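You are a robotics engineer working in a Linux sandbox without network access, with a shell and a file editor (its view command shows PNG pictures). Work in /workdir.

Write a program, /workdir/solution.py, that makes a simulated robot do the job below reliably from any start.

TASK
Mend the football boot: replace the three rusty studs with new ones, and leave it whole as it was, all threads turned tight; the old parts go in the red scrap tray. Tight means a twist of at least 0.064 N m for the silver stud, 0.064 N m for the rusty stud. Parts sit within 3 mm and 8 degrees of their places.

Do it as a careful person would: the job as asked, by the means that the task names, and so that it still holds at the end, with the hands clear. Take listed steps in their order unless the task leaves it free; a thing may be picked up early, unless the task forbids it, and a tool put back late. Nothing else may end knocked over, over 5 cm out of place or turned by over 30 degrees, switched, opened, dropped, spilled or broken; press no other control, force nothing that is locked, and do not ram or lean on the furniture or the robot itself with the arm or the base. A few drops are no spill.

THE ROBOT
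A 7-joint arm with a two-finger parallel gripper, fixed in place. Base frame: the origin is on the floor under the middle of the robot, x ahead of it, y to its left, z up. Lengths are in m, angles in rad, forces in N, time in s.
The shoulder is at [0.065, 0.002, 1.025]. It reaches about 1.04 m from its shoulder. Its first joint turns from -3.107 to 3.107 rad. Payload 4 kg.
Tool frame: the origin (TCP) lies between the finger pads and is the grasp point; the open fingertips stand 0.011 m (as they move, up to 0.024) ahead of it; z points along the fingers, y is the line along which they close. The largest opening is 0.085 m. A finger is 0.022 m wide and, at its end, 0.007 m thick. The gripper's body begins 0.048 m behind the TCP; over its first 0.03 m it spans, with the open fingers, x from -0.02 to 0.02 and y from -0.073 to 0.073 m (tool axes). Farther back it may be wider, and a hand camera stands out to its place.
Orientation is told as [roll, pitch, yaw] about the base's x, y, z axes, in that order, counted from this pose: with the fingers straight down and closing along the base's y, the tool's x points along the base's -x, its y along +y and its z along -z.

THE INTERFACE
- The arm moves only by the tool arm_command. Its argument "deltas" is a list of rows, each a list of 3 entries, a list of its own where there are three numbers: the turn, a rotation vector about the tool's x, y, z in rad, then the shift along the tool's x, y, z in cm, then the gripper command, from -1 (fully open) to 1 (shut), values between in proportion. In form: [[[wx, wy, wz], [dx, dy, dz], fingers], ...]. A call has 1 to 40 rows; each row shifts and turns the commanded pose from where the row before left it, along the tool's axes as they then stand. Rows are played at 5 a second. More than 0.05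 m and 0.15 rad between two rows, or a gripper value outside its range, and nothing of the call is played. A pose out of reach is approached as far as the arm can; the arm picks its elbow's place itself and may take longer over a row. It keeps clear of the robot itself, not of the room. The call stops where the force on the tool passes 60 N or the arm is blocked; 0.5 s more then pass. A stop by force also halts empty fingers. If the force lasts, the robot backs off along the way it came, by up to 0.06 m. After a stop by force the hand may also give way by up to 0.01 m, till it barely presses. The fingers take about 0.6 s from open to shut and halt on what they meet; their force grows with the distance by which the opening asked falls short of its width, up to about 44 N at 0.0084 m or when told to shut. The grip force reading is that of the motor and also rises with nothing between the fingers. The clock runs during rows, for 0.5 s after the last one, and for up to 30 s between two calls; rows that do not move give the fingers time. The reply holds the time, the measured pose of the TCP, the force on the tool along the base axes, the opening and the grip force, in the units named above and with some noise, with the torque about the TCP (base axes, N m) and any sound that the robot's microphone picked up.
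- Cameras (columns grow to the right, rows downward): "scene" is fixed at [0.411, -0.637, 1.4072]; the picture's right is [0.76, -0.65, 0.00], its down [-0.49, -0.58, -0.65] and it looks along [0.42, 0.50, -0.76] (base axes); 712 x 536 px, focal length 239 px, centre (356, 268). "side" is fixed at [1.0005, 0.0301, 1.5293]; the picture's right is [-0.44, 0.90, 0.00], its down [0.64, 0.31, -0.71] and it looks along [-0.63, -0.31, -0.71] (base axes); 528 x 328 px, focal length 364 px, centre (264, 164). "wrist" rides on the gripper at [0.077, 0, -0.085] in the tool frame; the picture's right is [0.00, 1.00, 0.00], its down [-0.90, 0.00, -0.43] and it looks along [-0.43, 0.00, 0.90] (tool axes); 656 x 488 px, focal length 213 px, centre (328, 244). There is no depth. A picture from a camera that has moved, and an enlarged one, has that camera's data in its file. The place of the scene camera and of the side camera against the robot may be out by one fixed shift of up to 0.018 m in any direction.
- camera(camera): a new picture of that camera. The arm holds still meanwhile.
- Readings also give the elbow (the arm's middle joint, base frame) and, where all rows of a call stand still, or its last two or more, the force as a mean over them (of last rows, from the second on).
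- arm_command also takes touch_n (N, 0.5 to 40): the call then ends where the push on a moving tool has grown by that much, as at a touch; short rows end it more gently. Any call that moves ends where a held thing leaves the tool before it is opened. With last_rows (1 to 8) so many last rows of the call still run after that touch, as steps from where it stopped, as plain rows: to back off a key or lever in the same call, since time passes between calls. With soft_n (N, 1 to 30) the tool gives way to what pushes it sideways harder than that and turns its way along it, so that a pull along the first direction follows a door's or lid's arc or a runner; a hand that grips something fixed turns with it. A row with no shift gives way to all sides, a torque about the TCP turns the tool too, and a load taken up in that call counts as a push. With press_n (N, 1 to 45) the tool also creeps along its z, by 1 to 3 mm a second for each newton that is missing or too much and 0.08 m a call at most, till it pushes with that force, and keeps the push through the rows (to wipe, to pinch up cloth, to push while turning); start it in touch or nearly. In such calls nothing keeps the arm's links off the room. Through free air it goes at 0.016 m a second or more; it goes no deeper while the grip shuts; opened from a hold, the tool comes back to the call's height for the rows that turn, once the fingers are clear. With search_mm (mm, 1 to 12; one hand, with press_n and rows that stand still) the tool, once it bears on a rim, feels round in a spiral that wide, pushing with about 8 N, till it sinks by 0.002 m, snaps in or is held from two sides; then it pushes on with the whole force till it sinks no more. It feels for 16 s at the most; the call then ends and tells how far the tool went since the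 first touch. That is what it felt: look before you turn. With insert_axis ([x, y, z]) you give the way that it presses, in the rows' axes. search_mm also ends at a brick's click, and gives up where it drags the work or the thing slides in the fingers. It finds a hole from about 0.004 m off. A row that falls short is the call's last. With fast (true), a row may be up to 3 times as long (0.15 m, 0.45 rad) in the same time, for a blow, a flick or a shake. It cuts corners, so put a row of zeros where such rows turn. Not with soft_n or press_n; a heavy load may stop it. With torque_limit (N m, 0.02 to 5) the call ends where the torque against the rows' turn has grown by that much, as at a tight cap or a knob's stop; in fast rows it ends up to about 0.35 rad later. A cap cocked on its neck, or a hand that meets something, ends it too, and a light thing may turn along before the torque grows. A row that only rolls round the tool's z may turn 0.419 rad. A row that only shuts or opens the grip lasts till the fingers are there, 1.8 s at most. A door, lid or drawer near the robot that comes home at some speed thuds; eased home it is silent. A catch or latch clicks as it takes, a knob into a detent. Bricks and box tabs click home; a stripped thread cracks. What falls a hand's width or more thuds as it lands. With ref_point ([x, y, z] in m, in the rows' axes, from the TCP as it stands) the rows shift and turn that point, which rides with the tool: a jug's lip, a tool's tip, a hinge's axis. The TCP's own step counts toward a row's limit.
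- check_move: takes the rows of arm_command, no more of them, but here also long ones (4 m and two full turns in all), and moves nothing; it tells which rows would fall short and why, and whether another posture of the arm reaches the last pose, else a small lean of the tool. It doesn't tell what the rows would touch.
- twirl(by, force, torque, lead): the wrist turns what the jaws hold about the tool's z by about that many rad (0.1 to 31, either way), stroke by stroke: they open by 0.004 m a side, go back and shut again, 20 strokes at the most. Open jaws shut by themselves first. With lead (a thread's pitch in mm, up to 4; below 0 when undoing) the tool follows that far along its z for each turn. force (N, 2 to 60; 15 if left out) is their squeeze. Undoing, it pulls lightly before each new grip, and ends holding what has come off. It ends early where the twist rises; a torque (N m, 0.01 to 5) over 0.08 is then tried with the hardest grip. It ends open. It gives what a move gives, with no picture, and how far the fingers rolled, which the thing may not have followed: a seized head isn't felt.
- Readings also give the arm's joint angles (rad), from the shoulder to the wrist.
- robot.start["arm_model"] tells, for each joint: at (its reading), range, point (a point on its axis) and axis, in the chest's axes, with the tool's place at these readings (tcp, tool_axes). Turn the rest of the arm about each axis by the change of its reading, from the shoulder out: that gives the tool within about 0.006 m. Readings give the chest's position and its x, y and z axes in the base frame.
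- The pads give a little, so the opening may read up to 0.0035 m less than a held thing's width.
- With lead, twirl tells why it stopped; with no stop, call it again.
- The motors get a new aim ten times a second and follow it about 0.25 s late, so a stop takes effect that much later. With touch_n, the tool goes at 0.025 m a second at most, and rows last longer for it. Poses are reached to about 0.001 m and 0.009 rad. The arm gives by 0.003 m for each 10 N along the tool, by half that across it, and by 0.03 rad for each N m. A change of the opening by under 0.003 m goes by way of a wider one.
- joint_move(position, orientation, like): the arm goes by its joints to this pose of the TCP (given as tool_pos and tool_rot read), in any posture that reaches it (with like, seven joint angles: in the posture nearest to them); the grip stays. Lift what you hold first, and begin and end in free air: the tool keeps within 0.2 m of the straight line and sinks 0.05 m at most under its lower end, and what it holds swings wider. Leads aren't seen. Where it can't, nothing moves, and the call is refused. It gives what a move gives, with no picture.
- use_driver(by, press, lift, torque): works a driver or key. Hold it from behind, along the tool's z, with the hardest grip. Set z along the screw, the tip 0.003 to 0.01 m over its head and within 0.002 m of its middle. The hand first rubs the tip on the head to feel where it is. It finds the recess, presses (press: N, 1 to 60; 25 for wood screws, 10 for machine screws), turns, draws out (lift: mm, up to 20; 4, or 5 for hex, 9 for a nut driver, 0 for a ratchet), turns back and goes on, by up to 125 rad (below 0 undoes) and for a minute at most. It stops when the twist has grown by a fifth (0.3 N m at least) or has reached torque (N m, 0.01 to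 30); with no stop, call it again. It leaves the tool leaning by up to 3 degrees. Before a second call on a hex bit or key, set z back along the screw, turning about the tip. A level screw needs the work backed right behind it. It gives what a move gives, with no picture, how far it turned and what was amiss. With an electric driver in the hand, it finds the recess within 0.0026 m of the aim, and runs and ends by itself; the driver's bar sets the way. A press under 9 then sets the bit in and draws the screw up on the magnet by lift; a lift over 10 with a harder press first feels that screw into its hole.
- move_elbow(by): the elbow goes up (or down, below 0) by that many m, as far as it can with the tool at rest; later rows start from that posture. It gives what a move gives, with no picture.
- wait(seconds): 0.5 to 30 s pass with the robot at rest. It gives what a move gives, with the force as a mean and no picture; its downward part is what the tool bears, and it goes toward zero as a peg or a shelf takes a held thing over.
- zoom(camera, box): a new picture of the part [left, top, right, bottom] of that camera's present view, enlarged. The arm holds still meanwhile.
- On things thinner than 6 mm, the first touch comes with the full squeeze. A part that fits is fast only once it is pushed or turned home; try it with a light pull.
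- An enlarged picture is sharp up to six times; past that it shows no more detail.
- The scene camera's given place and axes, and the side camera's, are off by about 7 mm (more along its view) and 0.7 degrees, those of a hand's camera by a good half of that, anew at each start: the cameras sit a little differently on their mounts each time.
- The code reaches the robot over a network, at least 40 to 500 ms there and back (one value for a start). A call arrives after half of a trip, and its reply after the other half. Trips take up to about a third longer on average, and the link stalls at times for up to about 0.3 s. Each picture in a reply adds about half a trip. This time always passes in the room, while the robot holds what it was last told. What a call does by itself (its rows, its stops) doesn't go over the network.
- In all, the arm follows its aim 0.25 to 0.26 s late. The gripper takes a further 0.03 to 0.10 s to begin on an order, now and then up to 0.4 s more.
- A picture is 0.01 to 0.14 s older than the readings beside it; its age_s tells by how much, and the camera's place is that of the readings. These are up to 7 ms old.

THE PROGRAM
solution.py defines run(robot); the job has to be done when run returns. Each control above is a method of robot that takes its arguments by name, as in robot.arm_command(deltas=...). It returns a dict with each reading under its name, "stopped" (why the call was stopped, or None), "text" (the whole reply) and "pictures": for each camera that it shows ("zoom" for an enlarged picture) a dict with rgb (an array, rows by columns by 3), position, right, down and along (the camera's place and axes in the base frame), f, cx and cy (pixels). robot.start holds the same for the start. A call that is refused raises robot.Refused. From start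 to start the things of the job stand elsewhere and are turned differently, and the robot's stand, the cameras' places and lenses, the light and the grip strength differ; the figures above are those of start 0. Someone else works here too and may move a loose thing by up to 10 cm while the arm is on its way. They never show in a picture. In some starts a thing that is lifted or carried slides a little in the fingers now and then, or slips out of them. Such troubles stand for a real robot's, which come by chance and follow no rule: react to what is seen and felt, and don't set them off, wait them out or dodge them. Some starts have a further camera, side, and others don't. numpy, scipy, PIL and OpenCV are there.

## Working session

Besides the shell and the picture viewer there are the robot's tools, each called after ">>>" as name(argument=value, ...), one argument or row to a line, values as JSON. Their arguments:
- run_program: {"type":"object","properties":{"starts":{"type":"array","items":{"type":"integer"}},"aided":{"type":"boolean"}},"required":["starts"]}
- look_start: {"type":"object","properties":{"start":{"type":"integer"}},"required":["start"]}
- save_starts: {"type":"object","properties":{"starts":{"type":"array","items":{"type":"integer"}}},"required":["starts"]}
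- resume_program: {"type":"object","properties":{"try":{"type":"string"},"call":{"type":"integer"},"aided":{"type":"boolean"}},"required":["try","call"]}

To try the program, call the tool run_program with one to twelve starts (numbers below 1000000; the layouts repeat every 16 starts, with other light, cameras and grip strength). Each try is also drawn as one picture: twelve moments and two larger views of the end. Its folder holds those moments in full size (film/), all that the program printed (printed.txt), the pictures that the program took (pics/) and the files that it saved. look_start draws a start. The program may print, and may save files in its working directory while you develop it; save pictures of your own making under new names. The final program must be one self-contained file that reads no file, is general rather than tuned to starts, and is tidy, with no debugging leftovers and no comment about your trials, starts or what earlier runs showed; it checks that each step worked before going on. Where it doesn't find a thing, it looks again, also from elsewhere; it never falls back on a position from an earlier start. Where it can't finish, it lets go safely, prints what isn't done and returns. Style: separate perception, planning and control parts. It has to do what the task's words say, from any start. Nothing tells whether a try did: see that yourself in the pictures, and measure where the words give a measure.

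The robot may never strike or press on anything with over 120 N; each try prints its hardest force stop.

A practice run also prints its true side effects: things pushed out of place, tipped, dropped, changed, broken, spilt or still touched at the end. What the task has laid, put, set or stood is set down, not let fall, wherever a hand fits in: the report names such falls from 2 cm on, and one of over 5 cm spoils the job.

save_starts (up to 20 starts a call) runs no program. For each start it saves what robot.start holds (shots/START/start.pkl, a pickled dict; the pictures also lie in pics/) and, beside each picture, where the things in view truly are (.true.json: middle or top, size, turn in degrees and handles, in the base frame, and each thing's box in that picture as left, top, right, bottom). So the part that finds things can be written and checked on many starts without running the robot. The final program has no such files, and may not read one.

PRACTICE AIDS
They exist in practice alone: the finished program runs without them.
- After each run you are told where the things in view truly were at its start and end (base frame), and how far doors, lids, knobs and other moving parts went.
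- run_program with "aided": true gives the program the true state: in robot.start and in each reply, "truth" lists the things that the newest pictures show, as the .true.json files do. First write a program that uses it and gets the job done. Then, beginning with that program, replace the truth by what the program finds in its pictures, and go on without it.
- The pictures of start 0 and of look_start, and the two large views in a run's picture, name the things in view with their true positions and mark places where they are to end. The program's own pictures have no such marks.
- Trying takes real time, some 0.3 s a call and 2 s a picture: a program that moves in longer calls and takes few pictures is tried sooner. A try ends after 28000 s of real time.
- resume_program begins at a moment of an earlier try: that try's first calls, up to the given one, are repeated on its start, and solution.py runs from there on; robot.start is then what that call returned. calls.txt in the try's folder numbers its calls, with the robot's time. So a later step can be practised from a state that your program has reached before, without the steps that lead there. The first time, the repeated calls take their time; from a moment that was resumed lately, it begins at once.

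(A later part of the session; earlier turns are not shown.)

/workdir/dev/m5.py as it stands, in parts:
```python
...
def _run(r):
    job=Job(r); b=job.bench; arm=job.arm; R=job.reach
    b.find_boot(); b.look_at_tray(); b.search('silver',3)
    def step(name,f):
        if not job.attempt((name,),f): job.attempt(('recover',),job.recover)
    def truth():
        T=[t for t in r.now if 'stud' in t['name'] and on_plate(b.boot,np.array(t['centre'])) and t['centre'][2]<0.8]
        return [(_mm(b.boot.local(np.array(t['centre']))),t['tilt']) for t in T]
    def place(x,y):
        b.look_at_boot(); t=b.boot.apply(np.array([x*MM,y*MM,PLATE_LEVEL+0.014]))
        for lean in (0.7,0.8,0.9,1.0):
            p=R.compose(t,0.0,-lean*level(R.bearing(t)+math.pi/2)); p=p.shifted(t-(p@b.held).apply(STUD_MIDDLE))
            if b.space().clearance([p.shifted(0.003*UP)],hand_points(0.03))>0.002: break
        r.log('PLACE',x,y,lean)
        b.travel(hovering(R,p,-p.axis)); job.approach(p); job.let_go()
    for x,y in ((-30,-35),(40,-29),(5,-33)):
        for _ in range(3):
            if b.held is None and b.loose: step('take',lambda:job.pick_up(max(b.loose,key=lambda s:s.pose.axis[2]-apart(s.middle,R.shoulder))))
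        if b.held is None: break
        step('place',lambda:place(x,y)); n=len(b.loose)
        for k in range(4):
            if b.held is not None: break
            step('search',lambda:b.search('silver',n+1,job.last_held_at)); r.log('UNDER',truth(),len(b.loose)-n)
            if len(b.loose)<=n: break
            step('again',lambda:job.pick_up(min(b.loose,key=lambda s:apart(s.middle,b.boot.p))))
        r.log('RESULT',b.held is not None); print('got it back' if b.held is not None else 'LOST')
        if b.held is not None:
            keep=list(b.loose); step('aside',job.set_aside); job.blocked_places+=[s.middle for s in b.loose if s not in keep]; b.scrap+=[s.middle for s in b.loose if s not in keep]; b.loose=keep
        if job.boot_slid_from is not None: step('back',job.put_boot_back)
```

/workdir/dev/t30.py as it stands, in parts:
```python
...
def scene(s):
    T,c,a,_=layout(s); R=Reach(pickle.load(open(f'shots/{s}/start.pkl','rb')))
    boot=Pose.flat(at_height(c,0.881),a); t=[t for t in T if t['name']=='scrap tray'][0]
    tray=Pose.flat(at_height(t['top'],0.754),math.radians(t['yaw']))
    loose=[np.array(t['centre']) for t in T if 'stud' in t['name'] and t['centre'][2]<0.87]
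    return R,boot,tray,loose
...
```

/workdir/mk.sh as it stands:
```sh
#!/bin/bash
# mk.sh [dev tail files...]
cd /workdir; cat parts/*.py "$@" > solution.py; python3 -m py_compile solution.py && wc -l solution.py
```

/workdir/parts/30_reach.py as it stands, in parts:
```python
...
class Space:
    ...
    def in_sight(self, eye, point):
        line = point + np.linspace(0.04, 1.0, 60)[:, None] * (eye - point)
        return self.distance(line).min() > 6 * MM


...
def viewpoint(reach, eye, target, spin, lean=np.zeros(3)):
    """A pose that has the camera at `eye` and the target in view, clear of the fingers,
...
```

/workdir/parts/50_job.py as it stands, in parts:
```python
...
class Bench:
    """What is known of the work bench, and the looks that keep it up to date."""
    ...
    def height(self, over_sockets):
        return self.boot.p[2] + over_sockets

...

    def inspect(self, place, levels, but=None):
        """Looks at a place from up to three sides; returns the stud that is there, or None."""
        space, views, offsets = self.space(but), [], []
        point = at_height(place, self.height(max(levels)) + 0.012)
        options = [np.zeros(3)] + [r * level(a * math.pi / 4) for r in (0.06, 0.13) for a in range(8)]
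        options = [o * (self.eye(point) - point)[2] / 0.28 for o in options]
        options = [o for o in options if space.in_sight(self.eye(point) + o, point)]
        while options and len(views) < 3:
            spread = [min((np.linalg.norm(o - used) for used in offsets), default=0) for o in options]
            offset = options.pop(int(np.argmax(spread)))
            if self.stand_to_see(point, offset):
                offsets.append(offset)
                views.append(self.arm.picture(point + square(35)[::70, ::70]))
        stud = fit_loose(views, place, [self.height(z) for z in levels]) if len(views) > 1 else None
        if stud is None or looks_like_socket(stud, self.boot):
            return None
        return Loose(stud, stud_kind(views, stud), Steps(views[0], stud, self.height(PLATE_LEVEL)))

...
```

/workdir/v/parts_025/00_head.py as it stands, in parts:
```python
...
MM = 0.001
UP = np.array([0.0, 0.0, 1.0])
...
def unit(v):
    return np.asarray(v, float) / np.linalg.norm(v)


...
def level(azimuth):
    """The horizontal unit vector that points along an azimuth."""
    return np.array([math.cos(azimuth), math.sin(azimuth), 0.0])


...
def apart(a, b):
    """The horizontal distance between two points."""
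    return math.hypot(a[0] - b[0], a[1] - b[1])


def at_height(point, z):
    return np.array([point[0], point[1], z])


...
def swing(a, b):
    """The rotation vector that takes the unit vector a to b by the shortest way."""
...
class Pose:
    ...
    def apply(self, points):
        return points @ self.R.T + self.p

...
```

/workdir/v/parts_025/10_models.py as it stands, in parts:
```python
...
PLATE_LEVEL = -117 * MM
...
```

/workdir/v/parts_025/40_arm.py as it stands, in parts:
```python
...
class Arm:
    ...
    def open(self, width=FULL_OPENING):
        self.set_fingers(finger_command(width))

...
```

```bash
cd /workdir && grep -E "^(UNDER|PLACE)" runs/028_start46/log.txt; sed -n '/^PLACE 40/,/^UNDER/p' runs/028_start40/log.txt | grep -vE "^   e|arm_command" | head -30 | cut -c1-170; cat parts/23_studs.py
```

```text
PLACE -30 -35 0.9
UNDER [([-27.6, -48.2, -105.3], 110)] 1
UNDER [([-27.4, -48.1, -105.3], 110)] 1
PLACE 40 -29 0.7
UNDER [([36.0, -43.8, -105.3], 110)] 1
UNDER [([36.0, -43.9, -105.3], 110)] 1
PLACE 5 -33 0.8
UNDER [([2.8, -31.7, -105.3], 39)] 1
PLACE 40 -29 0.7
>> let_go []
>> search ['silver', 2, [0.435, -0.393, 0.794]]
>> look_at_boot []
119 zoom look_at_boot {'camera': 'wrist', 'box': [50.845, 0.0, 617.254, 421.353]}
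  = fit_boot 0.99 n 275 moved [0.4, 0.3, 0.0] -0.03 at [491.1, -392.0, 881.7] 0.0s
>> survey ['', 'silver', [0.435, -0.393, 0.794]]
121 zoom survey {'camera': 'wrist', 'box': [146.403, 0.0, 515.151, 274.313]}
  = survey 1 views 3 spots [440.0, -399.1] [413.0, -312.8] [290.8, -493.2] 0.1s
>> inspect [[0.44, -0.399, 0.773], '']
123 zoom inspect {'camera': 'wrist', 'box': [174.444, 0.0, 296.276, 90.632]}
>> inspect [[0.291, -0.493, 0.773], '']
125 zoom inspect {'camera': 'wrist', 'box': [269.212, 94.715, 387.924, 183.026]}
127 zoom inspect {'camera': 'wrist', 'box': [365.418, 28.622, 507.451, 134.28]}
129 zoom inspect {'camera': 'wrist', 'box': [150.526, 9.016, 304.151, 123.298]}
>> survey ['', 'silver', [0.435, -0.393, 0.794], [[-0.106, 0.106, -0.0], [0.106, -0.106, 0.0]]]
131 zoom survey {'camera': 'wrist', 'box': [186.717, 29.313, 469.374, 239.583]}
133 zoom survey {'camera': 'wrist', 'box': [192.282, 120.032, 474.767, 330.174]}
  = survey 2 views 10 spots [441.6, -403.4] [413.2, -314.3] [620.5, -430.9] [529.3, -519.3] [580.2, -464.1] [536.3, -328.4] 0.2s
>> inspect [[0.536, -0.328, 0.773], '']
>> inspect [[0.461, -0.45, 0.773], '']
>> inspect [[0.522, -0.348, 0.773], '']
>> survey ['', 'silver', [0.435, -0.393, 0.794]]
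135 zoom survey {'camera': 'wrist', 'box': [148.375, 0.0, 524.33, 279.673]}
137 zoom survey {'camera': 'wrist', 'box': [145.843, 0.0, 513.093, 273.198]}
139 zoom survey {'camera': 'wrist', 'box': [140.242, 0.0, 518.078, 281.073]}
141 zoom survey {'camera': 'wrist', 'box': [132.043, 0.0, 514.523, 284.528]}
143 zoom survey {'camera': 'wrist', 'box': [143.83, 0.0, 512.249, 274.068]}
145 zoom survey {'camera': 'wrist', 'box': [152.763, 0.0, 528.19, 279.281]}
  = survey 6 views 16 spots [442.8, -400.6] [413.1, -313.0] [349.8, -583.1] [616.2, -430.9] [290.2, -494.1] [526.4, -519.3] 0.6s
# ======================================================================================
# Perception: loose studs
# ======================================================================================

RUST = np.array([100.0, 40.0, 15.0])


def ring_values(image, radius, count=16):
    """For each pixel, the image's values on a ring around it."""
    return np.stack([ndimage.shift(image, np.round(radius * level(a)[:2]), order=0, mode="nearest")
                     for a in np.arange(count) * math.tau / count])


def stud_spots(view, places, kind):
    """Spots that might be studs among a grid of places, 1 mm apart: (strength, place) pairs.
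    A silver stud shows as a glint with darker surroundings, a rusty one as a dark brown blot."""
    pixels = view.project(places)
    rgb = sample(blur(view.rgb, 0.6), pixels)
    if kind == "silver":
        image, shapes = np.log(rgb.min(axis=2) + 20), ((2.0, 7.5), (2.0, 12))
    else:
        unlike = np.log((rgb + 20) / (RUST + 20))
        image = -0.4 * np.abs(unlike.mean(axis=2)) - np.linalg.norm(np.diff(unlike, axis=2), axis=2)
        image, shapes = image.astype(np.float32), ((3.0, 17),)
    strength = np.max([blur(image, core) - np.sort(ring_values(blur(image, 1.0), radius), axis=0)[-3]
                       for core, radius in shapes], axis=0)
    strength *= ndimage.minimum_filter(view.shows(pixels), 9)
    peaks = (strength == ndimage.maximum_filter(strength, 21)) & (strength > 0.13)
    return list(zip(strength[peaks], places[peaks]))


def stud_cues(view, near):
    """For each pixel: the direction of a sharp edge there as a doubled angle (two values,
    small for a faint edge), and how much darker it is than its surroundings."""
    per_mm = view.scale(near) * MM
    image = np.log(view.rgb + 20)
    sharp = blur(image, 0.9) - blur(image, max(0.6 * per_mm, 2.0))
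    gx, gy = (cv2.Sobel(sharp, cv2.CV_32F, *order, scale=1 / 8) for order in ((1, 0), (0, 1)))
    xx, yy, xy = ((a * b).sum(axis=2) for a, b in ((gx, gx), (gy, gy), (gx, gy)))
    energy = xx + yy + 0.01 ** 2
    grey = image.mean(axis=2)
    dark = np.clip((blur(grey, 5 * per_mm) - grey) / 0.3, -1, 1)
    cues = np.dstack([(xx - yy) / energy, 2 * xy / energy, dark])
    return blur(cues * view.free[..., None], 0.35 * per_mm)


def clear_of_head(view, stud, points):
    """Which points of a stud's shank its head doesn't hide."""
    facing = stud.local(view.position)[2] < 0
    return facing | ~covered(view, stud.apply(HEAD), view.project(points), 1.0)


def stud_contours(view, stud):
    """The visible edges of a stud: points on it, and the normals there in the picture."""
    points, normals = outline(view, stud.apply(SHANK), 1.5 * MM)
    shown = clear_of_head(view, stud, points)
    contours = [outline(view, stud.apply(HEAD), 1.2 * MM), (points[shown], normals[shown])]
    rise = unit(stud.local(view.position))[2]
    if rise > 0.3:
        contours.append(outline(view, stud.apply(HEAD_TOP), 0.6 * MM))
    elif rise < -0.1:
        contours.append(outline(view, stud.apply(HEAD_BASE), 1.5 * MM))
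    points, normals = map(np.vstack, zip(*contours))
    shown = view.shows(view.project(points))
    return points[shown], normals[shown]


def stud_scores(view, cues, stud, shifts):
    """How well a stud explains a picture (up to 1), for each of many small shifts of it."""
    points, normals = stud_contours(view, stud)
    if len(points) < 20:
        return np.zeros(len(shifts))
    x, y = normals.T
    shank = stud.apply(SHANK_CORE)
    shank = shank[clear_of_head(view, stud, shank)]
    wanted = np.vstack([np.column_stack([x * x - y * y, 2 * x * y, 0 * x]),
                        np.tile([0.0, 0.0, 1.0], (len(shank), 1))])
    moves = view.project(stud.p + shifts) - view.project(stud.p)
    pixels = view.project(np.vstack([points, shank])) + moves[:, None]
    return np.einsum("spc,pc->s", sample(cues, pixels), wanted) / len(wanted)


def tilted_stud(middle, tilt, azimuth):
    axis = math.cos(tilt) * UP + math.sin(tilt) * level(azimuth)
    return Pose.along(middle - STUD_MIDDLE[2] * axis, axis)


def resting_studs(place):
    """The ways a stud can rest with its middle over a place on a level surface."""
    studs = [tilted_stud(place, tilt, azimuth) for tilt in (*RESTING_TILTS, *PROPPED_TILTS)
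             for azimuth in np.linspace(0, math.tau, 1 + int(23.5 * math.sin(tilt)), endpoint=False)]
    return [stud.shifted((place[2] - stud.apply(STUD)[:, 2].min()) * UP) for stud in studs]


def nudged(stud, change):
    """A stud, shifted along its own axes by three values in mm and tilted about its middle
    by two more in hundredths of a radian."""
    R = stud.R @ turn([0.01 * change[3], 0.01 * change[4], 0.0])
    return Pose(stud.apply(STUD_MIDDLE + change[:3] * MM) - R @ STUD_MIDDLE, R)


def refine_stud(views, stud, stiffness):
    """Fits a stud to the edges in some views.  Each value by which it can be nudged is held
    back by its `stiffness`."""
    change = np.zeros(5)
    images = [blur(view.rgb, 0.9) / (blur(view.rgb, 8.0) + 20) for view in views]
    for reach in (1.6 * MM, 1.0 * MM, 0.6 * MM):
        pose, found = nudged(stud, change), []
        for view, image in zip(views, images):
            points, normals = stud_contours(view, pose)
            if len(points):
                scale = view.scale(pose.p)
                pixels, strength = find_edges(image, view.project(points), normals,
                                              max(reach * scale, 2))
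                weight = strength / (strength + 0.06) / (0.25 * MM * scale)
                found.append((view, (pose.local(points), pixels, normals), weight))
        change = least_squares(
            lambda x: np.concatenate([w * edge_gaps(v, nudged(stud, x), e) for v, e, w in found]
                                     + [x * stiffness]), change, loss="soft_l1", f_scale=0.5).x
    return nudged(stud, change)


def best_fit(views, guesses, shifts, stiffness):
    """The stud that best explains some views, of the guesses moved by each of the shifts;
    returns it, refined, with its score."""
    cues = [stud_cues(view, guesses[0].p) for view in views]

    def best_shift(stud, shifts):
        scores = np.mean([stud_scores(v, c, stud, shifts) for v, c in zip(views, cues)], axis=0)
        return stud.shifted(shifts[scores.argmax()]), scores.max()

    by_tilt = collections.defaultdict(list)
    for stud, _ in sorted((best_shift(guess, shifts.reshape(-1, 3)) for guess in guesses),
                          key=lambda fit: -fit[1]):
        by_tilt[round(stud.axis[2], 3)].append(stud)
    return max((best_shift(refine_stud(views, stud, np.array(stiffness)), np.zeros((1, 3)))
                for alike in list(by_tilt.values())[:6] for stud in alike[:2]), key=lambda fit: fit[1])


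def is_stud(views, stud):
    """Whether a fit is a real stud.  It has to explain the views well, or else far better than
    it would a little to one side, which lettering and the edges of other things don't."""
    shifts = square(12)[::2, ::2].reshape(-1, 3)
    aside = np.linalg.norm(shifts, axis=1)
    scores = np.array([stud_scores(view, stud_cues(view, stud.p), stud, shifts) for view in views])
    chance = np.percentile(scores[:, aside > 4 * MM], 95, axis=1).mean()
    return scores[:, aside.argmin()].mean() > min(0.52, 0.3 + chance)


def is_flat(views, place):
    """Whether the views agree on a flat pattern around a place, as they do on a label."""
    first, *others = (sample(blur(view.rgb.mean(axis=2), 0.3 * MM * view.scale(place)),
                             view.project(place + square(18) / 2)) for view in views)
    return min(cv2.matchTemplate(other, first[2:-2, 2:-2], cv2.TM_CCOEFF_NORMED).max()
               for other in others) > 0.8


def fit_loose(views, place, levels):
    """The stud that rests near a place, on a surface at one of these heights; or None."""
    guesses = [stud for z in levels for stud in resting_studs(at_height(place, z))]
    stud, _ = best_fit(views, guesses, square(13), (0.1, 0.1, 0.1, 0.4, 0.4))
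    middle, tilt = stud.apply(STUD_MIDDLE), angle_between(stud.axis, UP)
    like_a_letter = 0.15 < tilt < 0.9 and any(is_flat(views, at_height(middle, z)) for z in levels)
    if like_a_letter or not is_stud(views, stud):
        return None
    nearest = min(RESTING_TILTS, key=lambda resting: abs(resting - tilt))
    return tilted_stud(middle, nearest, azimuth_of(stud.axis)) if abs(nearest - tilt) < 0.1 else stud


def fit_again(view, stud):
    """A stud where it was seen before, or moved a little on its surface, and its score."""
    found, score = best_fit([view], [stud], square(4), (0.1, 0.1, 0.1, 5, 5))
    middle = stud.apply(STUD_MIDDLE)
    return stud.shifted(view.on_level(view.project(found.apply(STUD_MIDDLE)), middle[2]) - middle), score


def lengthwise(held):
    """Whether a stud, given in the tool frame, has its two ends on the pads."""
    return abs(held.axis[1]) > 0.7


def in_jaws(held, opening):
    """A stud's pose in the tool frame, squared up as the pads force it to be.  One that
    keeps them farther apart than its head is wide counts as held lengthwise."""
    y = np.array([0.0, 1.0, 0.0])
    if opening > 2 * STUD_RADIUS + 0.9 * MM:
        R = turn(swing(UP, math.copysign(1, held.axis[1]) * y))
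    else:
        axis = unit(held.axis * [1, 0, 1] + 1e-6 * UP)
        R = np.column_stack([np.cross(y, axis), y, axis])
    return Pose(held.apply(STUD_MIDDLE) * [1, 0, 1] - R @ STUD_MIDDLE, R)


def fit_held(view, held):
    """The pose in the tool frame of the stud between the fingers, and its score.  The stud
    is taken to sit as before or to have slid down, unless another pose fits clearly better."""
    slides = grid(np.arange(-1, 2), np.arange(-3, 9)) @ [view.tool.R[:, 0], -UP, UP] * MM
    anywhere = square(8) @ view.tool.R.T[[0, 2, 1]]
    fits = []
    for pitches, shifts in (((-5, 0, 5), slides), (range(-60, 61, 10), anywhere)):
        guesses = [view.tool @ nudged(held, np.array([0, 0, 0, 0, pitch])) for pitch in pitches]
        fits.append(best_fit([view], guesses, shifts, (0.5, 0.3, 0.2, 2, 0.3)))
    stud, score = fits[int(fits[1][1] > fits[0][1] + 0.04)]
    return in_jaws(view.tool.inverse() @ stud, 2 * STUD_RADIUS), score


def stands_in(stud, socket):
    return stud.axis[2] > 0.9 and apart(stud.p, socket) < 3 * MM


def looks_like_socket(stud, boot):
    """Whether a fit is an empty socket, which resembles a stud on its head."""
    return stud.axis[2] < -0.9 and any(apart(stud.p, rim) < 4 * MM for rim in boot.apply(SOCKETS))


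def stud_in_socket(view, socket):
    """Whether a close view shows a stud in a socket, seated or still standing proud."""
    shifts = np.arange(-1, 7.1, 0.5)[:, None] * MM * UP
    stud, score = best_fit([view], [Pose.flat(socket)], shifts, (1, 1, 0.05, 1, 1))
    return score > 0.45 and stands_in(stud, socket)


def strays_on_sole(view, boot, studded):
    """Places on the white sole, and sockets, where something is that doesn't belong there."""
    around = grid(np.arange(-138, 139) * MM, np.arange(-50, 51) * MM, SOLE_LEVEL)
    pixels = view.project(boot.apply(around))
    plain = on_sole(around) & view.shows(pixels)
    for solid in ([STRIPE] + [SOCKET_RING + socket for socket in SOCKETS]
                  + [HEAD + SOCKETS[k] for k in studded]):
        plain &= ~covered(view, boot.apply(solid), pixels, 1.5 * MM * view.scale(boot.p))
    shade = sample(view.rgb, pixels).min(axis=2)
    marked = blur((plain & (shade < 0.68 * np.median(shade[plain]))).astype(np.float32), 5.0)
    peaks = (marked == ndimage.maximum_filter(marked, 21)) & (marked > 0.3)
    covered_sockets = [SOCKETS[k] for k, content in enumerate(socket_contents(view, boot))
                       if content in ("silver", "rusty") and k not in studded]
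    return [boot.apply(place) for place in [*around[peaks], *covered_sockets]]


def behind_sole(view, boot, place):
    """Whether the boot's sole hides a place on the bench."""
    return on_sole(0.9 * boot.local(view.on_level(view.project(place), boot.p[2] + 8 * MM)))


def stud_kind(views, stud):
    core = stud.apply(lathe([(3, 4), (9, 4), (14, 3)], 8))
    colours = np.vstack([sample(view.rgb, view.project(core)) for view in views])
    return "rusty" if np.median(rustiness(colours)) > 0.2 else "silver"
```

```bash
cd /workdir && python3 - <<'EOF'
import re
p='parts/50_job.py'; s=open(p).read()
old=s[s.index("    def inspect(self, place, levels, but=None):"):s.index("        while options and len(views) < 3:")]
new='''    def sight_offsets(self, point, but=None):
        """The offsets from its usual place at which the camera sees a point.  They are wide
        only for a point that is mostly hidden."""
        space, eye = self.space(but), self.eye(point)

        def ring(slope, count):
            offsets = [slope * (eye - point)[2] * level(k * math.tau / count) for k in range(count)]
            return [offset for offset in offsets if space.in_sight(eye + offset, point)]

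        narrow = ring(0.0, 1) + ring(0.214, 8) + ring(0.464, 8)
        return narrow if len(narrow) > 4 else narrow + ring(0.7, 16)

    def inspect(self, place, levels, but=None):
        """Looks at a place from up to three sides; returns the stud that is there, or None."""
        point = at_height(place, self.height(max(levels)) + 0.012)
        options, views, offsets = self.sight_offsets(point, but), [], []
'''
s=s.replace(old,new); open(p,'w').write(s)
EOF
cat dev/load.py; cat dev/t47.py
```

```text
import glob,json,pickle,sys,os,time
sys.path.insert(0,'/workdir')
for _f in sorted(glob.glob('/workdir/parts/*.py')): exec(compile(open(_f).read(),_f,'exec'))
np.set_printoptions(precision=4,suppress=True,linewidth=160)
def tool_of(pic):
    c=Pose(np.array(pic['position'],float),np.array([pic['right'],pic['down'],pic['along']],float).T)
    return c@CAMERA.inverse()
def load_pic(path):
    j=json.load(open(path.replace('.png','.json'))); j['rgb']=cv2.imread(path)[...,::-1].copy(); return j
def bgr(view): return np.ascontiguousarray(view.rgb[...,::-1]).clip(0,255).astype(np.uint8)
def draw(im,view,pts,col=(0,255,0),sp=0.001):
    P,N=outline(view,pts,sp)
    for p in view.project(P): cv2.circle(im,tuple(np.round(p).astype(int)),1,col,-1)
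def tile(ims,out,cols,scale=1.0):
    ims=[cv2.resize(i,None,fx=scale,fy=scale,interpolation=cv2.INTER_AREA if scale<1 else cv2.INTER_CUBIC) for i in ims]
    h=max(i.shape[0] for i in ims); w=max(i.shape[1] for i in ims); rows=-(-len(ims)//cols)
    M=np.zeros((rows*h,cols*w,3),np.uint8)
    for k,i in enumerate(ims): M[k//cols*h:k//cols*h+i.shape[0],k%cols*w:k%cols*w+i.shape[1]]=i if i.ndim==3 else i[...,None]
    cv2.imwrite(out,M)
def load_run(d,fixz=True,tags=None,ns=None):
    rec=pickle.load(open(f'/workdir/runs/{d}/rec.pkl','rb')); V=[]
    mount=np.array(rec['mount']); p,h=rec['boot']; p=np.array(p)
    cal=[l for l in open(f'/workdir/runs/{d}/log.txt') if '= calibrate (' in l]
    if cal:
        c=eval(cal[-1].split('calibrate')[1].rsplit(' ',1)[0]); p=np.array(c[1])*MM; h=math.radians(c[2]); mount=np.array(c[3])*MM; fixz=False
    if fixz:
        dz=0.881-p[2]; p[2]=0.881; mount[:3]+=np.array([0,0,-dz])@CAMERA.R
    for r in rec['pics']:
        if (tags and r['tag'] not in tags) or (ns and not ns[0]<=r['n']<=ns[1]): continue
        pic=dict(r['pic'],rgb=cv2.imdecode(r['jpg'],1))
        tool=Pose(np.array(r['p']),Rotation.from_euler('xyz',r['rot']).as_matrix()@FINGERS_DOWN)
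        v=View(pic,mount,tool,r['w']); v.tag=r['tag']; v.truth=r['truth']; v.n=r['n']; V.append(v)
    return Pose.flat(p,h),V
def closes(V):
    G={}
    for v in V:
        if v.tag.startswith('close'): G.setdefault(v.tag,[]).append(v)
    return [(np.array(k.split()[1:4],float),g) for k,g in G.items()]
def crop(v,c,half=0.024,size=200):
    u=v.project(c); r=half*v.scale(c); g=np.linspace(-r,r,size); px=u+np.stack(np.meshgrid(g,g),-1)
    return np.ascontiguousarray(sample(v.rgb,px)[...,::-1]).clip(0,255).astype(np.uint8)
import sys; A=sys.argv[1:]; sys.argv=['x','none']
exec(open('/workdir/dev/t30.py').read())
for s in map(int,A):
    R,boot,tray,loose=scene(s); B=BackwardReach(pickle.load(open(f'shots/{s}/start.pkl','rb'))); rng=np.random.default_rng(s); print('layout',s,'r',round(apart(boot.p,R.shoulder),2))
    sp=Space(boot_blocks(boot,range(6))+tray_blocks(tray),0.784); start=viewpoint(R,at_height(boot.p,1.056),boot.p,0.0)
    for y in (-45,-35,-25,-15,-5):
        o=f'{y:4d} '
        for x in (-90,-30,10,50):
            place=boot.apply(np.array([x*MM,y*MM,PLATE_LEVEL]))
            if sp.distance(place+0.012*UP)<0.003: o+='        #          '; continue
            st=tilted_stud(place,math.pi/2,rng.uniform(0,math.tau)); st=st.shifted((place[2]-st.apply(STUD)[:,2].min())*UP); t0=time.process_time()
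            pl=plan_grasp(B,sp,st,NoSteps(),False)
            if not pl: o+='        -          '; continue
            g,p=pl; h=hovering(R,p,-p.axis); r=''
            for a,b,body in ((start,h,hand_points(g.opening)),(h,start,hand_points(g.width,p.inverse()@st))):
                try:
                    P=subdivide(a,route(R,sp,body,a,b),0.01); r+='%d'%min(9,sp.clearance(P,body)/MM); w=min(np.linalg.norm(R.to_wrist(q)[:2]) for q in P)
                except Trouble: r+='X'; w=0
            o+=f"{'E' if g is ENDWISE else 'A' if g is ASKEW else ' '}{angle_between(p.axis,-UP):.2f} s{R.split(p)[0]:+.1f} {r} w{w:.2f}"
        print(o,flush=True)
```

```bash
cd /workdir && cat > dev/t48.py <<'EOF'
import sys; A=sys.argv[1:]; sys.argv=['x','none']
exec(open('/workdir/dev/t30.py').read())
for s in map(int,A):
    R,boot,tray,loose=scene(s); print('layout',s,'r',round(apart(boot.p,R.shoulder),2))
    b=Bench(None,R); b.boot=b.board=boot; b.tray=tray; b.sockets=['silver']*6
    for y in (-45,-35,-28,-20,-10,10,20,28,35,45):
        o=f'{y:4d} '
        for x in (-120,-90,-30,10,40,70,110):
            place=boot.apply(np.array([x*MM,y*MM,PLATE_LEVEL+0.012]))
            opts=b.sight_offsets(place); eye=b.eye(place)
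            ok=[f for f in opts if viewpoint(R,eye+f,place,0.0,swing(-UP,unit(place-eye))) is not None]
            nar=[f for f in ok if np.linalg.norm(f)<0.15]
            o+=f' {len(opts):2d}/{len(ok):2d}/{len(nar):2d} '
        print(o,flush=True)
EOF
python3 dev/t48.py 8 13 3
```

```text
layout 8 r 0.58
 -45  13/13/13  11/11/11  10/10/10   8/ 8/ 8   6/ 6/ 6   7/ 7/ 7   9/ 9/ 9 
 -35   8/ 8/ 8  11/11/ 4  11/11/ 4   5/ 5/ 5   9/ 9/ 3   9/ 9/ 3   7/ 7/ 7 
 -28   9/ 9/ 2   6/ 6/ 1   6/ 6/ 1   7/ 7/ 2   6/ 6/ 1   7/ 7/ 1  12/12/ 4 
 -20   2/ 2/ 0   0/ 0/ 0   0/ 0/ 0   3/ 3/ 0   3/ 3/ 0   4/ 4/ 0   9/ 9/ 2 
 -10   0/ 0/ 0   0/ 0/ 0   0/ 0/ 0   0/ 0/ 0   0/ 0/ 0   0/ 0/ 0   7/ 7/ 0 
  10   0/ 0/ 0   0/ 0/ 0   0/ 0/ 0   0/ 0/ 0   0/ 0/ 0   0/ 0/ 0   7/ 4/ 0 
  20   0/ 0/ 0   0/ 0/ 0   0/ 0/ 0   3/ 0/ 0   3/ 0/ 0   4/ 1/ 0   9/ 5/ 2 
  28   7/ 3/ 1   3/ 0/ 0   3/ 0/ 0   7/ 4/ 2   6/ 3/ 1   7/ 4/ 1   5/ 5/ 5 
  35   6/ 6/ 6   8/ 4/ 3   9/ 5/ 3   5/ 5/ 5   9/ 6/ 3   9/ 5/ 3   7/ 7/ 7 
  45  11/11/11  11/11/11  10/10/10   8/ 8/ 8   6/ 6/ 6   7/ 7/ 7   9/ 9/ 9 
layout 13 r 0.68
 -45  13/13/13  11/11/11  10/10/10   8/ 8/ 8   6/ 6/ 6   7/ 7/ 7   9/ 9/ 9 
 -35   8/ 8/ 8  11/11/ 4  11/11/ 4   5/ 5/ 5   9/ 9/ 3   9/ 9/ 3   7/ 7/ 7 
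 -28   9/ 9/ 2   6/ 6/ 1   6/ 6/ 1   7/ 7/ 2   6/ 6/ 1   7/ 7/ 1  12/12/ 4 
 -20   2/ 2/ 0   0/ 0/ 0   0/ 0/ 0   3/ 3/ 0   3/ 3/ 0   4/ 4/ 0   9/ 9/ 2 
 -10   0/ 0/ 0   0/ 0/ 0   0/ 0/ 0   0/ 0/ 0   0/ 0/ 0   0/ 0/ 0   7/ 6/ 0 
  10   0/ 0/ 0   0/ 0/ 0   0/ 0/ 0   0/ 0/ 0   0/ 0/ 0   0/ 0/ 0   7/ 2/ 0 
  20   0/ 0/ 0   0/ 0/ 0   0/ 0/ 0   3/ 0/ 0   3/ 0/ 0   3/ 0/ 0   9/ 3/ 1 
  28   5/ 0/ 0   3/ 0/ 0   3/ 0/ 0   7/ 1/ 1   5/ 0/ 0   6/ 0/ 0  10/ 3/ 1 
  35   9/ 2/ 1   6/ 0/ 0   6/ 0/ 0   9/ 3/ 2   7/ 1/ 0   8/ 1/ 1   6/ 5/ 5 
  45   8/ 7/ 7   6/ 5/ 5   6/ 5/ 5   5/ 4/ 4  10/ 4/ 2  10/ 4/ 2   8/ 7/ 7 
layout 3 r 0.54
 -45  13/13/13  11/11/11  10/10/10   8/ 8/ 8   6/ 6/ 6   7/ 7/ 7   9/ 9/ 9 
 -35   8/ 8/ 8  11/11/ 4  11/11/ 4   5/ 5/ 5   9/ 9/ 3   9/ 9/ 3   7/ 7/ 7 
 -28   9/ 9/ 2   6/ 6/ 1   6/ 6/ 1   7/ 7/ 2   6/ 6/ 1   7/ 7/ 1  12/12/ 4 
 -20   2/ 2/ 0   0/ 0/ 0   0/ 0/ 0   3/ 3/ 0   3/ 3/ 0   4/ 4/ 0   9/ 9/ 2 
 -10   0/ 0/ 0   0/ 0/ 0   0/ 0/ 0   0/ 0/ 0   0/ 0/ 0   0/ 0/ 0   7/ 7/ 0 
  10   0/ 0/ 0   0/ 0/ 0   0/ 0/ 0   0/ 0/ 0   0/ 0/ 0   0/ 0/ 0   7/ 7/ 0 
  20   0/ 0/ 0   0/ 0/ 0   0/ 0/ 0   3/ 2/ 0   3/ 2/ 0   4/ 3/ 0   9/ 8/ 2 
  28   7/ 4/ 1   3/ 1/ 0   3/ 1/ 0   7/ 6/ 2   6/ 5/ 1   7/ 6/ 1   5/ 5/ 5 
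  35   6/ 6/ 6   8/ 5/ 3   9/ 7/ 3   5/ 5/ 5   9/ 8/ 3   9/ 8/ 3   7/ 7/ 7 
  45  11/11/11  11/11/11  10/10/10   8/ 8/ 8   6/ 6/ 6   7/ 7/ 7   9/ 9/ 9 
```

```bash
cd /workdir && sed -i 's/for x,y in ((-30,-35),(40,-29),(5,-33)):/for x,y in ((40,-28),(12,-27),(62,-28)):/' dev/m5.py && ./mk.sh dev/rec.py dev/j1.py dev/m5.py
```

```text
2314 solution.py
```

>>> run_program(
  starts=[40,45,46,39],
  aided=true,
)

```text
start 40: the program ran to its end; ended at 705 s after 350 calls; force stops 0; side effects: none; picture: runs/029_start40/film.png
truly, at the start (base frame, m): silver stud middle [0.356, -0.347, 0.766], turned 166.0 degrees; silver stud middle [0.462, -0.288, 0.766], turned 2.0 degrees; silver stud middle [0.349, -0.586, 0.766], turned 159.0 degrees; silver stud middle [0.439, -0.472, 0.887], turned -135.0 degrees; silver stud middle [0.544, -0.312, 0.887], turned -135.0 degrees; silver stud middle [0.572, -0.34, 0.887], turned -135.0 degrees; rusty stud middle [0.445, -0.397, 0.887], turned -135.0 degrees; rusty stud middle [0.488, -0.44, 0.887], turned -135.0 degrees; rusty stud middle [0.411, -0.443, 0.887], turned -135.0 degrees; scrap tray top [0.658, -0.198, 0.758], turned -135.0 degrees; football boot middle [0.491, -0.392, 0.817], turned -135.0 degrees; boot kit board middle [0.477, -0.378, 0.752], turned -135.0 degrees
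truly, at the end (base frame, m): silver stud middle [0.314, -0.386, 0.766], turned -180.0 degrees; silver stud middle [0.399, -0.329, 0.766], turned 75.0 degrees; silver stud middle [0.431, -0.415, 0.776], turned -173.0 degrees; silver stud middle [0.439, -0.472, 0.887], turned -135.0 degrees; silver stud middle [0.544, -0.312, 0.887], turned -135.0 degrees; silver stud middle [0.572, -0.34, 0.887], turned -135.0 degrees; rusty stud middle [0.445, -0.397, 0.887], turned -135.0 degrees; rusty stud middle [0.488, -0.44, 0.887], turned -135.0 degrees; rusty stud middle [0.411, -0.443, 0.887], turned -135.0 degrees; scrap tray top [0.658, -0.198, 0.758], turned -135.0 degrees; football boot middle [0.491, -0.392, 0.817], turned -135.0 degrees; boot kit board middle [0.477, -0.378, 0.752], turned -135.0 degrees; black heel top piece middle [0.248, -0.753, 0.759], turned -45.0 degrees
got it back
got it back
again: a stud is no longer where it was seen
LOST

start 45: the program ran to its end; ended at 403 s after 211 calls; force stops 0; side effects: none; picture: runs/029_start45/film.png
truly, at the start (base frame, m): silver stud middle [0.383, -0.473, 0.766], turned -83.0 degrees; silver stud middle [0.276, -0.568, 0.766], turned 17.0 degrees; silver stud middle [0.263, -0.67, 0.766], turned -154.0 degrees; silver stud middle [0.474, -0.578, 0.887], turned -135.0 degrees; silver stud middle [0.579, -0.418, 0.887], turned -135.0 degrees; silver stud middle [0.607, -0.446, 0.887], turned -135.0 degrees; rusty stud middle [0.48, -0.503, 0.887], turned -135.0 degrees; rusty stud middle [0.523, -0.546, 0.887], turned -135.0 degrees; rusty stud middle [0.446, -0.549, 0.887], turned -135.0 degrees; scrap tray top [0.693, -0.304, 0.758], turned -135.0 degrees
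truly, at the end (base frame, m): silver stud middle [0.463, -0.38, 0.763], turned -46.0 degrees; silver stud middle [0.449, -0.42, 0.766], turned -134.0 degrees; silver stud middle [0.336, -0.511, 0.763], turned -171.0 degrees; silver stud middle [0.474, -0.578, 0.887], turned -135.0 degrees; silver stud middle [0.579, -0.418, 0.887], turned -135.0 degrees; silver stud middle [0.607, -0.446, 0.887], turned -135.0 degrees; rusty stud middle [0.48, -0.503, 0.887], turned -135.0 degrees; rusty stud middle [0.523, -0.546, 0.887], turned -135.0 degrees; rusty stud middle [0.446, -0.549, 0.887], turned -135.0 degrees; scrap tray top [0.693, -0.304, 0.758], turned -135.0 degrees; football boot middle [0.527, -0.498, 0.817], turned -135.0 degrees; boot kit board middle [0.513, -0.484, 0.752], turned -135.0 degrees
again: a stud is no longer where it was seen
got it back
aside: the stud has slipped out of the fingers
got it back
got it back

start 46: the program ran to its end; ended at 322 s after 164 calls; force stops 0; side effects: none; picture: runs/029_start46/film.png
truly, at the start (base frame, m): silver stud middle [0.3, -0.564, 0.766], turned -162.0 degrees; silver stud middle [0.425, -0.649, 0.766], turned 90.0 degrees; silver stud middle [0.344, -0.67, 0.766], turned -65.0 degrees; silver stud middle [0.51, -0.472, 0.887], turned -135.0 degrees; silver stud middle [0.614, -0.312, 0.887], turned -135.0 degrees; silver stud middle [0.643, -0.34, 0.887], turned -135.0 degrees; rusty stud middle [0.515, -0.397, 0.887], turned -135.0 degrees; rusty stud middle [0.558, -0.44, 0.887], turned -135.0 degrees; rusty stud middle [0.481, -0.443, 0.887], turned -135.0 degrees; scrap tray top [0.728, -0.198, 0.758], turned -135.0 degrees
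truly, at the end (base frame, m): silver stud middle [0.3, -0.564, 0.766], turned -162.0 degrees; silver stud middle [0.513, -0.258, 0.763], turned -60.0 degrees; silver stud middle [0.456, -0.341, 0.766], turned -174.0 degrees; silver stud middle [0.51, -0.472, 0.887], turned -135.0 degrees; silver stud middle [0.614, -0.312, 0.887], turned -135.0 degrees; silver stud middle [0.643, -0.34, 0.887], turned -135.0 degrees; rusty stud middle [0.515, -0.397, 0.887], turned -135.0 degrees; rusty stud middle [0.558, -0.44, 0.887], turned -135.0 degrees; rusty stud middle [0.481, -0.443, 0.887], turned -135.0 degrees; scrap tray top [0.728, -0.198, 0.758], turned -135.0 degrees; football boot middle [0.562, -0.392, 0.817], turned -135.0 degrees; boot kit board middle [0.548, -0.378, 0.752], turned -135.0 degrees; red scrap tray middle [0.728, -0.198, 0.768], turned -135.0 degrees
take: the hand touched something on its way to a stud
got it back
got it back

start 39: the program ran to its end; ended at 882 s after 385 calls; force stops 0; side effects: none; picture: runs/029_start39/film.png
truly, at the start (base frame, m): silver stud middle [0.293, -0.482, 0.766], turned -35.0 degrees; silver stud middle [0.315, -0.514, 0.766], turned 164.0 degrees; silver stud middle [0.295, -0.549, 0.766], turned 163.0 degrees; silver stud middle [0.474, -0.507, 0.887], turned -135.0 degrees; silver stud middle [0.579, -0.347, 0.887], turned -135.0 degrees; silver stud middle [0.607, -0.375, 0.887], turned -135.0 degrees; rusty stud middle [0.48, -0.432, 0.887], turned -135.0 degrees; rusty stud middle [0.523, -0.475, 0.887], turned -135.0 degrees; rusty stud middle [0.446, -0.479, 0.887], turned -135.0 degrees; scrap tray top [0.693, -0.233, 0.758], turned -135.0 degrees
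truly, at the end (base frame, m): silver stud middle [0.205, -0.092, 0.056], turned 122.0 degrees; silver stud middle [0.428, -0.363, 0.763], turned -16.0 degrees; silver stud middle [0.349, -0.45, 0.766], turned -138.0 degrees; silver stud middle [0.474, -0.507, 0.887], turned -135.0 degrees; silver stud middle [0.579, -0.347, 0.887], turned -135.0 degrees; silver stud middle [0.607, -0.375, 0.887], turned -135.0 degrees; rusty stud middle [0.48, -0.432, 0.887], turned -135.0 degrees; rusty stud middle [0.523, -0.475, 0.887], turned -135.0 degrees; rusty stud middle [0.446, -0.479, 0.887], turned -135.0 degrees; scrap tray top [0.693, -0.233, 0.758], turned -135.0 degrees; football boot middle [0.527, -0.428, 0.817], turned -135.0 degrees; boot kit board middle [0.513, -0.414, 0.752], turned -135.0 degrees
place: a move was stopped: stopped in row 15: the held thing left the tool; the commanded pose is now the measured one
LOST
got it back
got it back
```

```bash
cd /workdir && for s in 46 39 40; do echo == $s; grep -nE "^(PLACE|UNDER|RESULT|!! |  = (plan_grasp|is_stud True|fit_again))" runs/029_start$s/log.txt | cut -c1-170 | head -32; done
```

```text
== 46
72:  = is_stud True 3 views 0.66 chance 0.10 [344.4, -669.9, 766.5] tilt 0.3 true s d=[0.4, 0.1, 0.5] tilt 0 0.3s
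83:  = is_stud True 3 views 0.69 chance 0.07 [425.0, -648.6, 766.4] tilt 0.2 true s d=[0.0, 0.4, 0.4] tilt 0 0.2s
114:  = is_stud True 3 views 0.66 chance 0.10 [300.0, -564.4, 766.5] tilt 0.5 true s d=[0.0, -0.4, 0.5] tilt 0 0.2s
116:  = plan_grasp  lean 0.00 held [0.0, -0.0, 23.5] q [ 0.    1.01 -1.19] clear 30 step -2 spare 118 0.4s
121:  = fit_again 0.69 moved [0.3, -0.1, 0.0] [300.3, -564.5, 766.5] tilt 0.0 true s d=[0.3, -0.5, 0.5] tilt 0 0.1s
128:!! pick_up the hand touched something on its way to a stud
134:  = plan_grasp  lean 0.28 held [-1.3, -0.0, 26.3] q [ 0.29  1.24 -1.39] clear 30 step 3 spare 34 0.3s
139:  = fit_again 0.69 moved [0.2, 0.1, 0.0] [344.6, -669.8, 766.5] tilt 0.0 true s d=[0.6, 0.2, 0.5] tilt 0 0.1s
155:PLACE 40 -28 0.7
185:  = is_stud True 3 views 0.69 chance 0.15 [508.9, -391.5, 776.2] tilt 89.9 true s d=[-0.1, -0.5, 1.2] tilt 90 0.2s
186:UNDER [([36.8, -39.1, -106.5], 90)] 1
193:  = plan_grasp None 2.4s
194:  = plan_grasp  lean 0.90 held [-0.1, -0.0, 25.5] q [2.99 0.83 3.13] clear 5 step inf spare 392 0.1s
199:  = fit_again 0.68 moved [-0.0, 0.4, 0.0] [508.9, -391.2, 776.2] tilt 90.0 true s d=[-0.1, -0.2, 1.2] tilt 90 0.1s
208:RESULT True
238:  = is_stud True 3 views 0.63 chance 0.08 [456.3, -341.3, 766.0] tilt 0.3 true s d=[0.3, -0.3, -0.0] tilt 0 0.2s
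240:  = plan_grasp  lean 0.06 held [-0.3, 0.0, 23.5] q [0.   1.44 0.01] clear 30 step 27 spare 7 0.1s
245:  = fit_again 0.68 moved [0.3, -0.0, 0.0] [425.3, -648.6, 766.4] tilt 0.0 true s d=[0.3, 0.4, 0.4] tilt 0 0.1s
263:PLACE 12 -27 0.9
293:  = is_stud True 3 views 0.61 chance 0.15 [532.1, -370.8, 776.5] tilt 109.6 true s d=[0.1, 0.2, 0.5] tilt 110 0.2s
294:UNDER [([6.3, -36.8, -105.5], 110)] 1
301:  = plan_grasp None 2.1s
302:  = plan_grasp  lean 0.70 held [4.4, -0.0, 23.5] q [2.98 0.38 3.06] clear 3 step inf spare 346 0.3s
307:  = fit_again 0.63 moved [0.4, 0.3, 0.0] [532.4, -370.5, 776.5] tilt 109.5 true s d=[0.4, 0.5, 0.5] tilt 110 0.1s
316:RESULT True
346:  = is_stud True 3 views 0.57 chance 0.13 [512.7, -258.3, 763.6] tilt 89.6 true s d=[-0.3, -0.3, 0.6] tilt 90 0.2s
== 39
72:  = is_stud True 3 views 0.70 chance 0.10 [314.5, -515.1, 767.6] tilt 0.1 true s d=[-0.5, -1.1, 1.6] tilt 0 0.2s
103:  = is_stud True 3 views 0.67 chance 0.10 [292.6, -483.5, 767.5] tilt 0.5 true s d=[-0.4, -1.5, 1.5] tilt 0 0.2s
114:  = is_stud True 3 views 0.67 chance 0.11 [295.0, -550.5, 767.9] tilt 0.7 true s d=[0.0, -1.5, 1.9] tilt 0 0.2s
121:  = plan_grasp  lean 0.00 held [-0.0, -0.0, 23.5] q [0.   0.81 0.07] clear 19 step 17 spare 194 0.2s
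126:  = fit_again 0.72 moved [0.1, 0.6, 0.0] [292.7, -482.9, 767.5] tilt 0.0 true s d=[-0.3, -0.9, 1.5] tilt 0 0.1s
146:PLACE 40 -28 0.7
254:  = is_stud True 3 views 0.69 chance 0.09 [314.5, -515.1, 767.1] tilt 0.1 true s d=[-0.5, -1.1, 1.1] tilt 0 0.2s
319:  = is_stud True 3 views 0.51 chance 0.11 [294.2, -553.6, 767.1] tilt 14.7 true s d=[-0.8, -4.6, 1.1] tilt 0 0.2s
522:UNDER [] 0
523:RESULT False
530:  = plan_grasp  lean 0.00 held [0.0, 0.0, 23.5] q [ 0.   0.9 -0.2] clear 10 step 9 spare 156 0.2s
535:  = fit_again 0.70 moved [0.0, 0.7, 0.0] [314.6, -514.4, 767.1] tilt 0.0 true s d=[-0.4, -0.4, 1.1] tilt 0 0.1s
553:PLACE 12 -27 0.9
583:  = is_stud True 3 views 0.70 chance 0.17 [484.8, -419.6, 776.5] tilt 108.5 true s d=[-0.2, -1.6, 0.5] tilt 110 0.2s
584:UNDER [([22.0, -37.0, -105.8], 110)] 1
591:  = plan_grasp None 2.4s
592:  = plan_grasp  lean 0.70 held [4.4, -0.0, 23.5] q [ 2.61  0.4  -2.89] clear 5 step inf spare 343 0.3s
597:  = fit_again 0.65 moved [-0.2, 0.9, 0.0] [484.6, -418.7, 776.5] tilt 109.5 true s d=[-0.4, -0.7, 0.5] tilt 110 0.1s
608:RESULT True
638:  = is_stud True 3 views 0.62 chance 0.12 [427.7, -363.8, 763.5] tilt 90.6 true s d=[-0.3, -0.8, 0.5] tilt 90 0.2s
640:  = plan_grasp  lean 0.21 held [-5.5, 0.0, 26.5] q [ 0.06  0.59 -1.49] clear 30 step 7 spare 197 0.4s
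645:  = fit_again 0.41 moved [0.3, 0.5, 0.0] [294.5, -553.1, 767.1] tilt 14.7 true s d=[-0.5, -4.1, 1.1] tilt 0 0.1s
663:PLACE 62 -28 0.9
693:  = is_stud True 3 views 0.78 chance 0.09 [460.4, -457.3, 778.0] tilt 38.4 true s d=[-0.6, -1.3, 2.0] tilt 38 0.2s
694:UNDER [([66.0, -27.0, -105.8], 38)] 1
701:  = plan_grasp None 2.6s
702:  = plan_grasp  lean 0.80 held [-3.6, -0.0, 26.5] q [2.74 0.57 2.94] clear 2 step inf spare 355 0.3s
707:  = fit_again 0.60 moved [-0.5, 0.7, 0.0] [460.0, -456.6, 778.0] tilt 38.0 true s d=[-1.0, -0.6, 2.0] tilt 38 0.1s
718:RESULT True
750:  = is_stud True 3 views 0.66 chance 0.08 [349.0, -451.1, 768.0] tilt 0.3 true s d=[-0.0, -1.1, 2.0] tilt 0 0.2s
== 40
72:  = is_stud True 3 views 0.66 chance 0.07 [461.6, -287.5, 766.9] tilt 0.6 true s d=[-0.4, 0.5, 0.9] tilt 0 0.2s
83:  = is_stud True 3 views 0.68 chance 0.09 [355.4, -346.9, 766.7] tilt 0.6 true s d=[-0.6, 0.1, 0.7] tilt 0 0.2s
94:  = is_stud True 3 views 0.69 chance 0.09 [349.0, -585.3, 766.9] tilt 0.2 true s d=[0.0, 0.7, 0.9] tilt 0 0.2s
101:  = plan_grasp  lean 0.00 held [0.0, 0.0, 23.5] q [ 0.    0.63 -0.71] clear 10 step 16 spare 274 0.3s
106:  = fit_again 0.71 moved [-0.0, 0.0, 0.0] [355.3, -346.9, 766.7] tilt 0.0 true s d=[-0.7, 0.1, 0.7] tilt 0 0.1s
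120:PLACE 40 -28 0.7
150:  = is_stud True 3 views 0.79 chance 0.10 [443.2, -401.0, 776.8] tilt 38.9 true s d=[-0.8, 0.0, 0.8] tilt 39 0.2s
151:UNDER [([39.3, -27.3, -105.5], 39)] 1
158:  = plan_grasp None 2.3s
159:  = plan_grasp  lean 0.80 held [-6.6, 0.0, 23.5] q [3.12 0.72 3.14] clear 5 step inf spare 411 0.3s
164:  = fit_again 0.59 moved [-0.2, 0.1, 0.0] [443.0, -400.9, 776.8] tilt 38.0 true s d=[-1.0, 0.1, 0.8] tilt 39 0.1s
173:RESULT True
203:  = is_stud True 3 views 0.69 chance 0.09 [313.8, -385.3, 766.7] tilt 0.1 true s d=[-0.2, 0.7, 0.7] tilt 0 0.2s
210:  = plan_grasp  lean 0.06 held [0.3, 0.0, 23.5] q [0.07 0.64 2.38] clear 10 step 10 spare 251 0.7s
215:  = fit_again 0.68 moved [-0.2, -0.2, 0.0] [461.4, -287.7, 766.9] tilt 0.0 true s d=[-0.6, 0.3, 0.9] tilt 0 0.1s
233:PLACE 12 -27 0.9
263:  = is_stud True 3 views 0.68 chance 0.11 [458.9, -377.0, 776.1] tilt 90.4 true s d=[-0.1, -0.0, 1.1] tilt 90 0.2s
264:UNDER [([11.9, -33.3, -106.5], 90)] 1
271:  = plan_grasp None 2.6s
272:  = plan_grasp  lean 0.90 held [-0.1, 0.0, 25.5] q [ 3.12  0.99 -3.14] clear 5 step inf spare 440 0.1s
277:  = fit_again 0.70 moved [-0.0, -0.3, 0.0] [458.9, -377.3, 776.1] tilt 90.0 true s d=[-0.1, -0.3, 1.1] tilt 90 0.1s
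286:RESULT True
316:  = is_stud True 3 views 0.68 chance 0.09 [398.3, -328.3, 767.0] tilt 0.1 true s d=[-0.7, 0.7, 1.0] tilt 0 0.2s
323:  = plan_grasp  lean 0.00 held [0.0, 0.0, 23.5] q [0.   1.13 0.06] clear 30 step 13 spare 79 0.2s
328:  = fit_again 0.72 moved [-0.0, 0.1, 0.0] [349.0, -585.2, 766.9] tilt 0.0 true s d=[-0.0, 0.8, 0.9] tilt 0 0.1s
344:PLACE 62 -28 0.7
374:  = is_stud True 3 views 0.78 chance 0.10 [430.8, -415.1, 776.9] tilt 39.1 true s d=[-0.2, -0.1, 0.9] tilt 39 0.2s
375:UNDER [([58.6, -26.2, -105.5], 39)] 1
382:  = plan_grasp None 2.6s
383:  = plan_grasp ASKEW lean 0.70 held [-0.5, 1.6, 27.0] q [3.02 0.5  3.1 ] clear 4 step inf spare 391 0.2s
388:  = fit_again 0.22 moved [-1.1, 1.5, 0.0] [429.7, -413.5, 776.9] tilt 38.0 true s d=[-1.3, 1.5, 0.9] tilt 39 0.1s
389:!! pick_up a stud is no longer where it was seen
```

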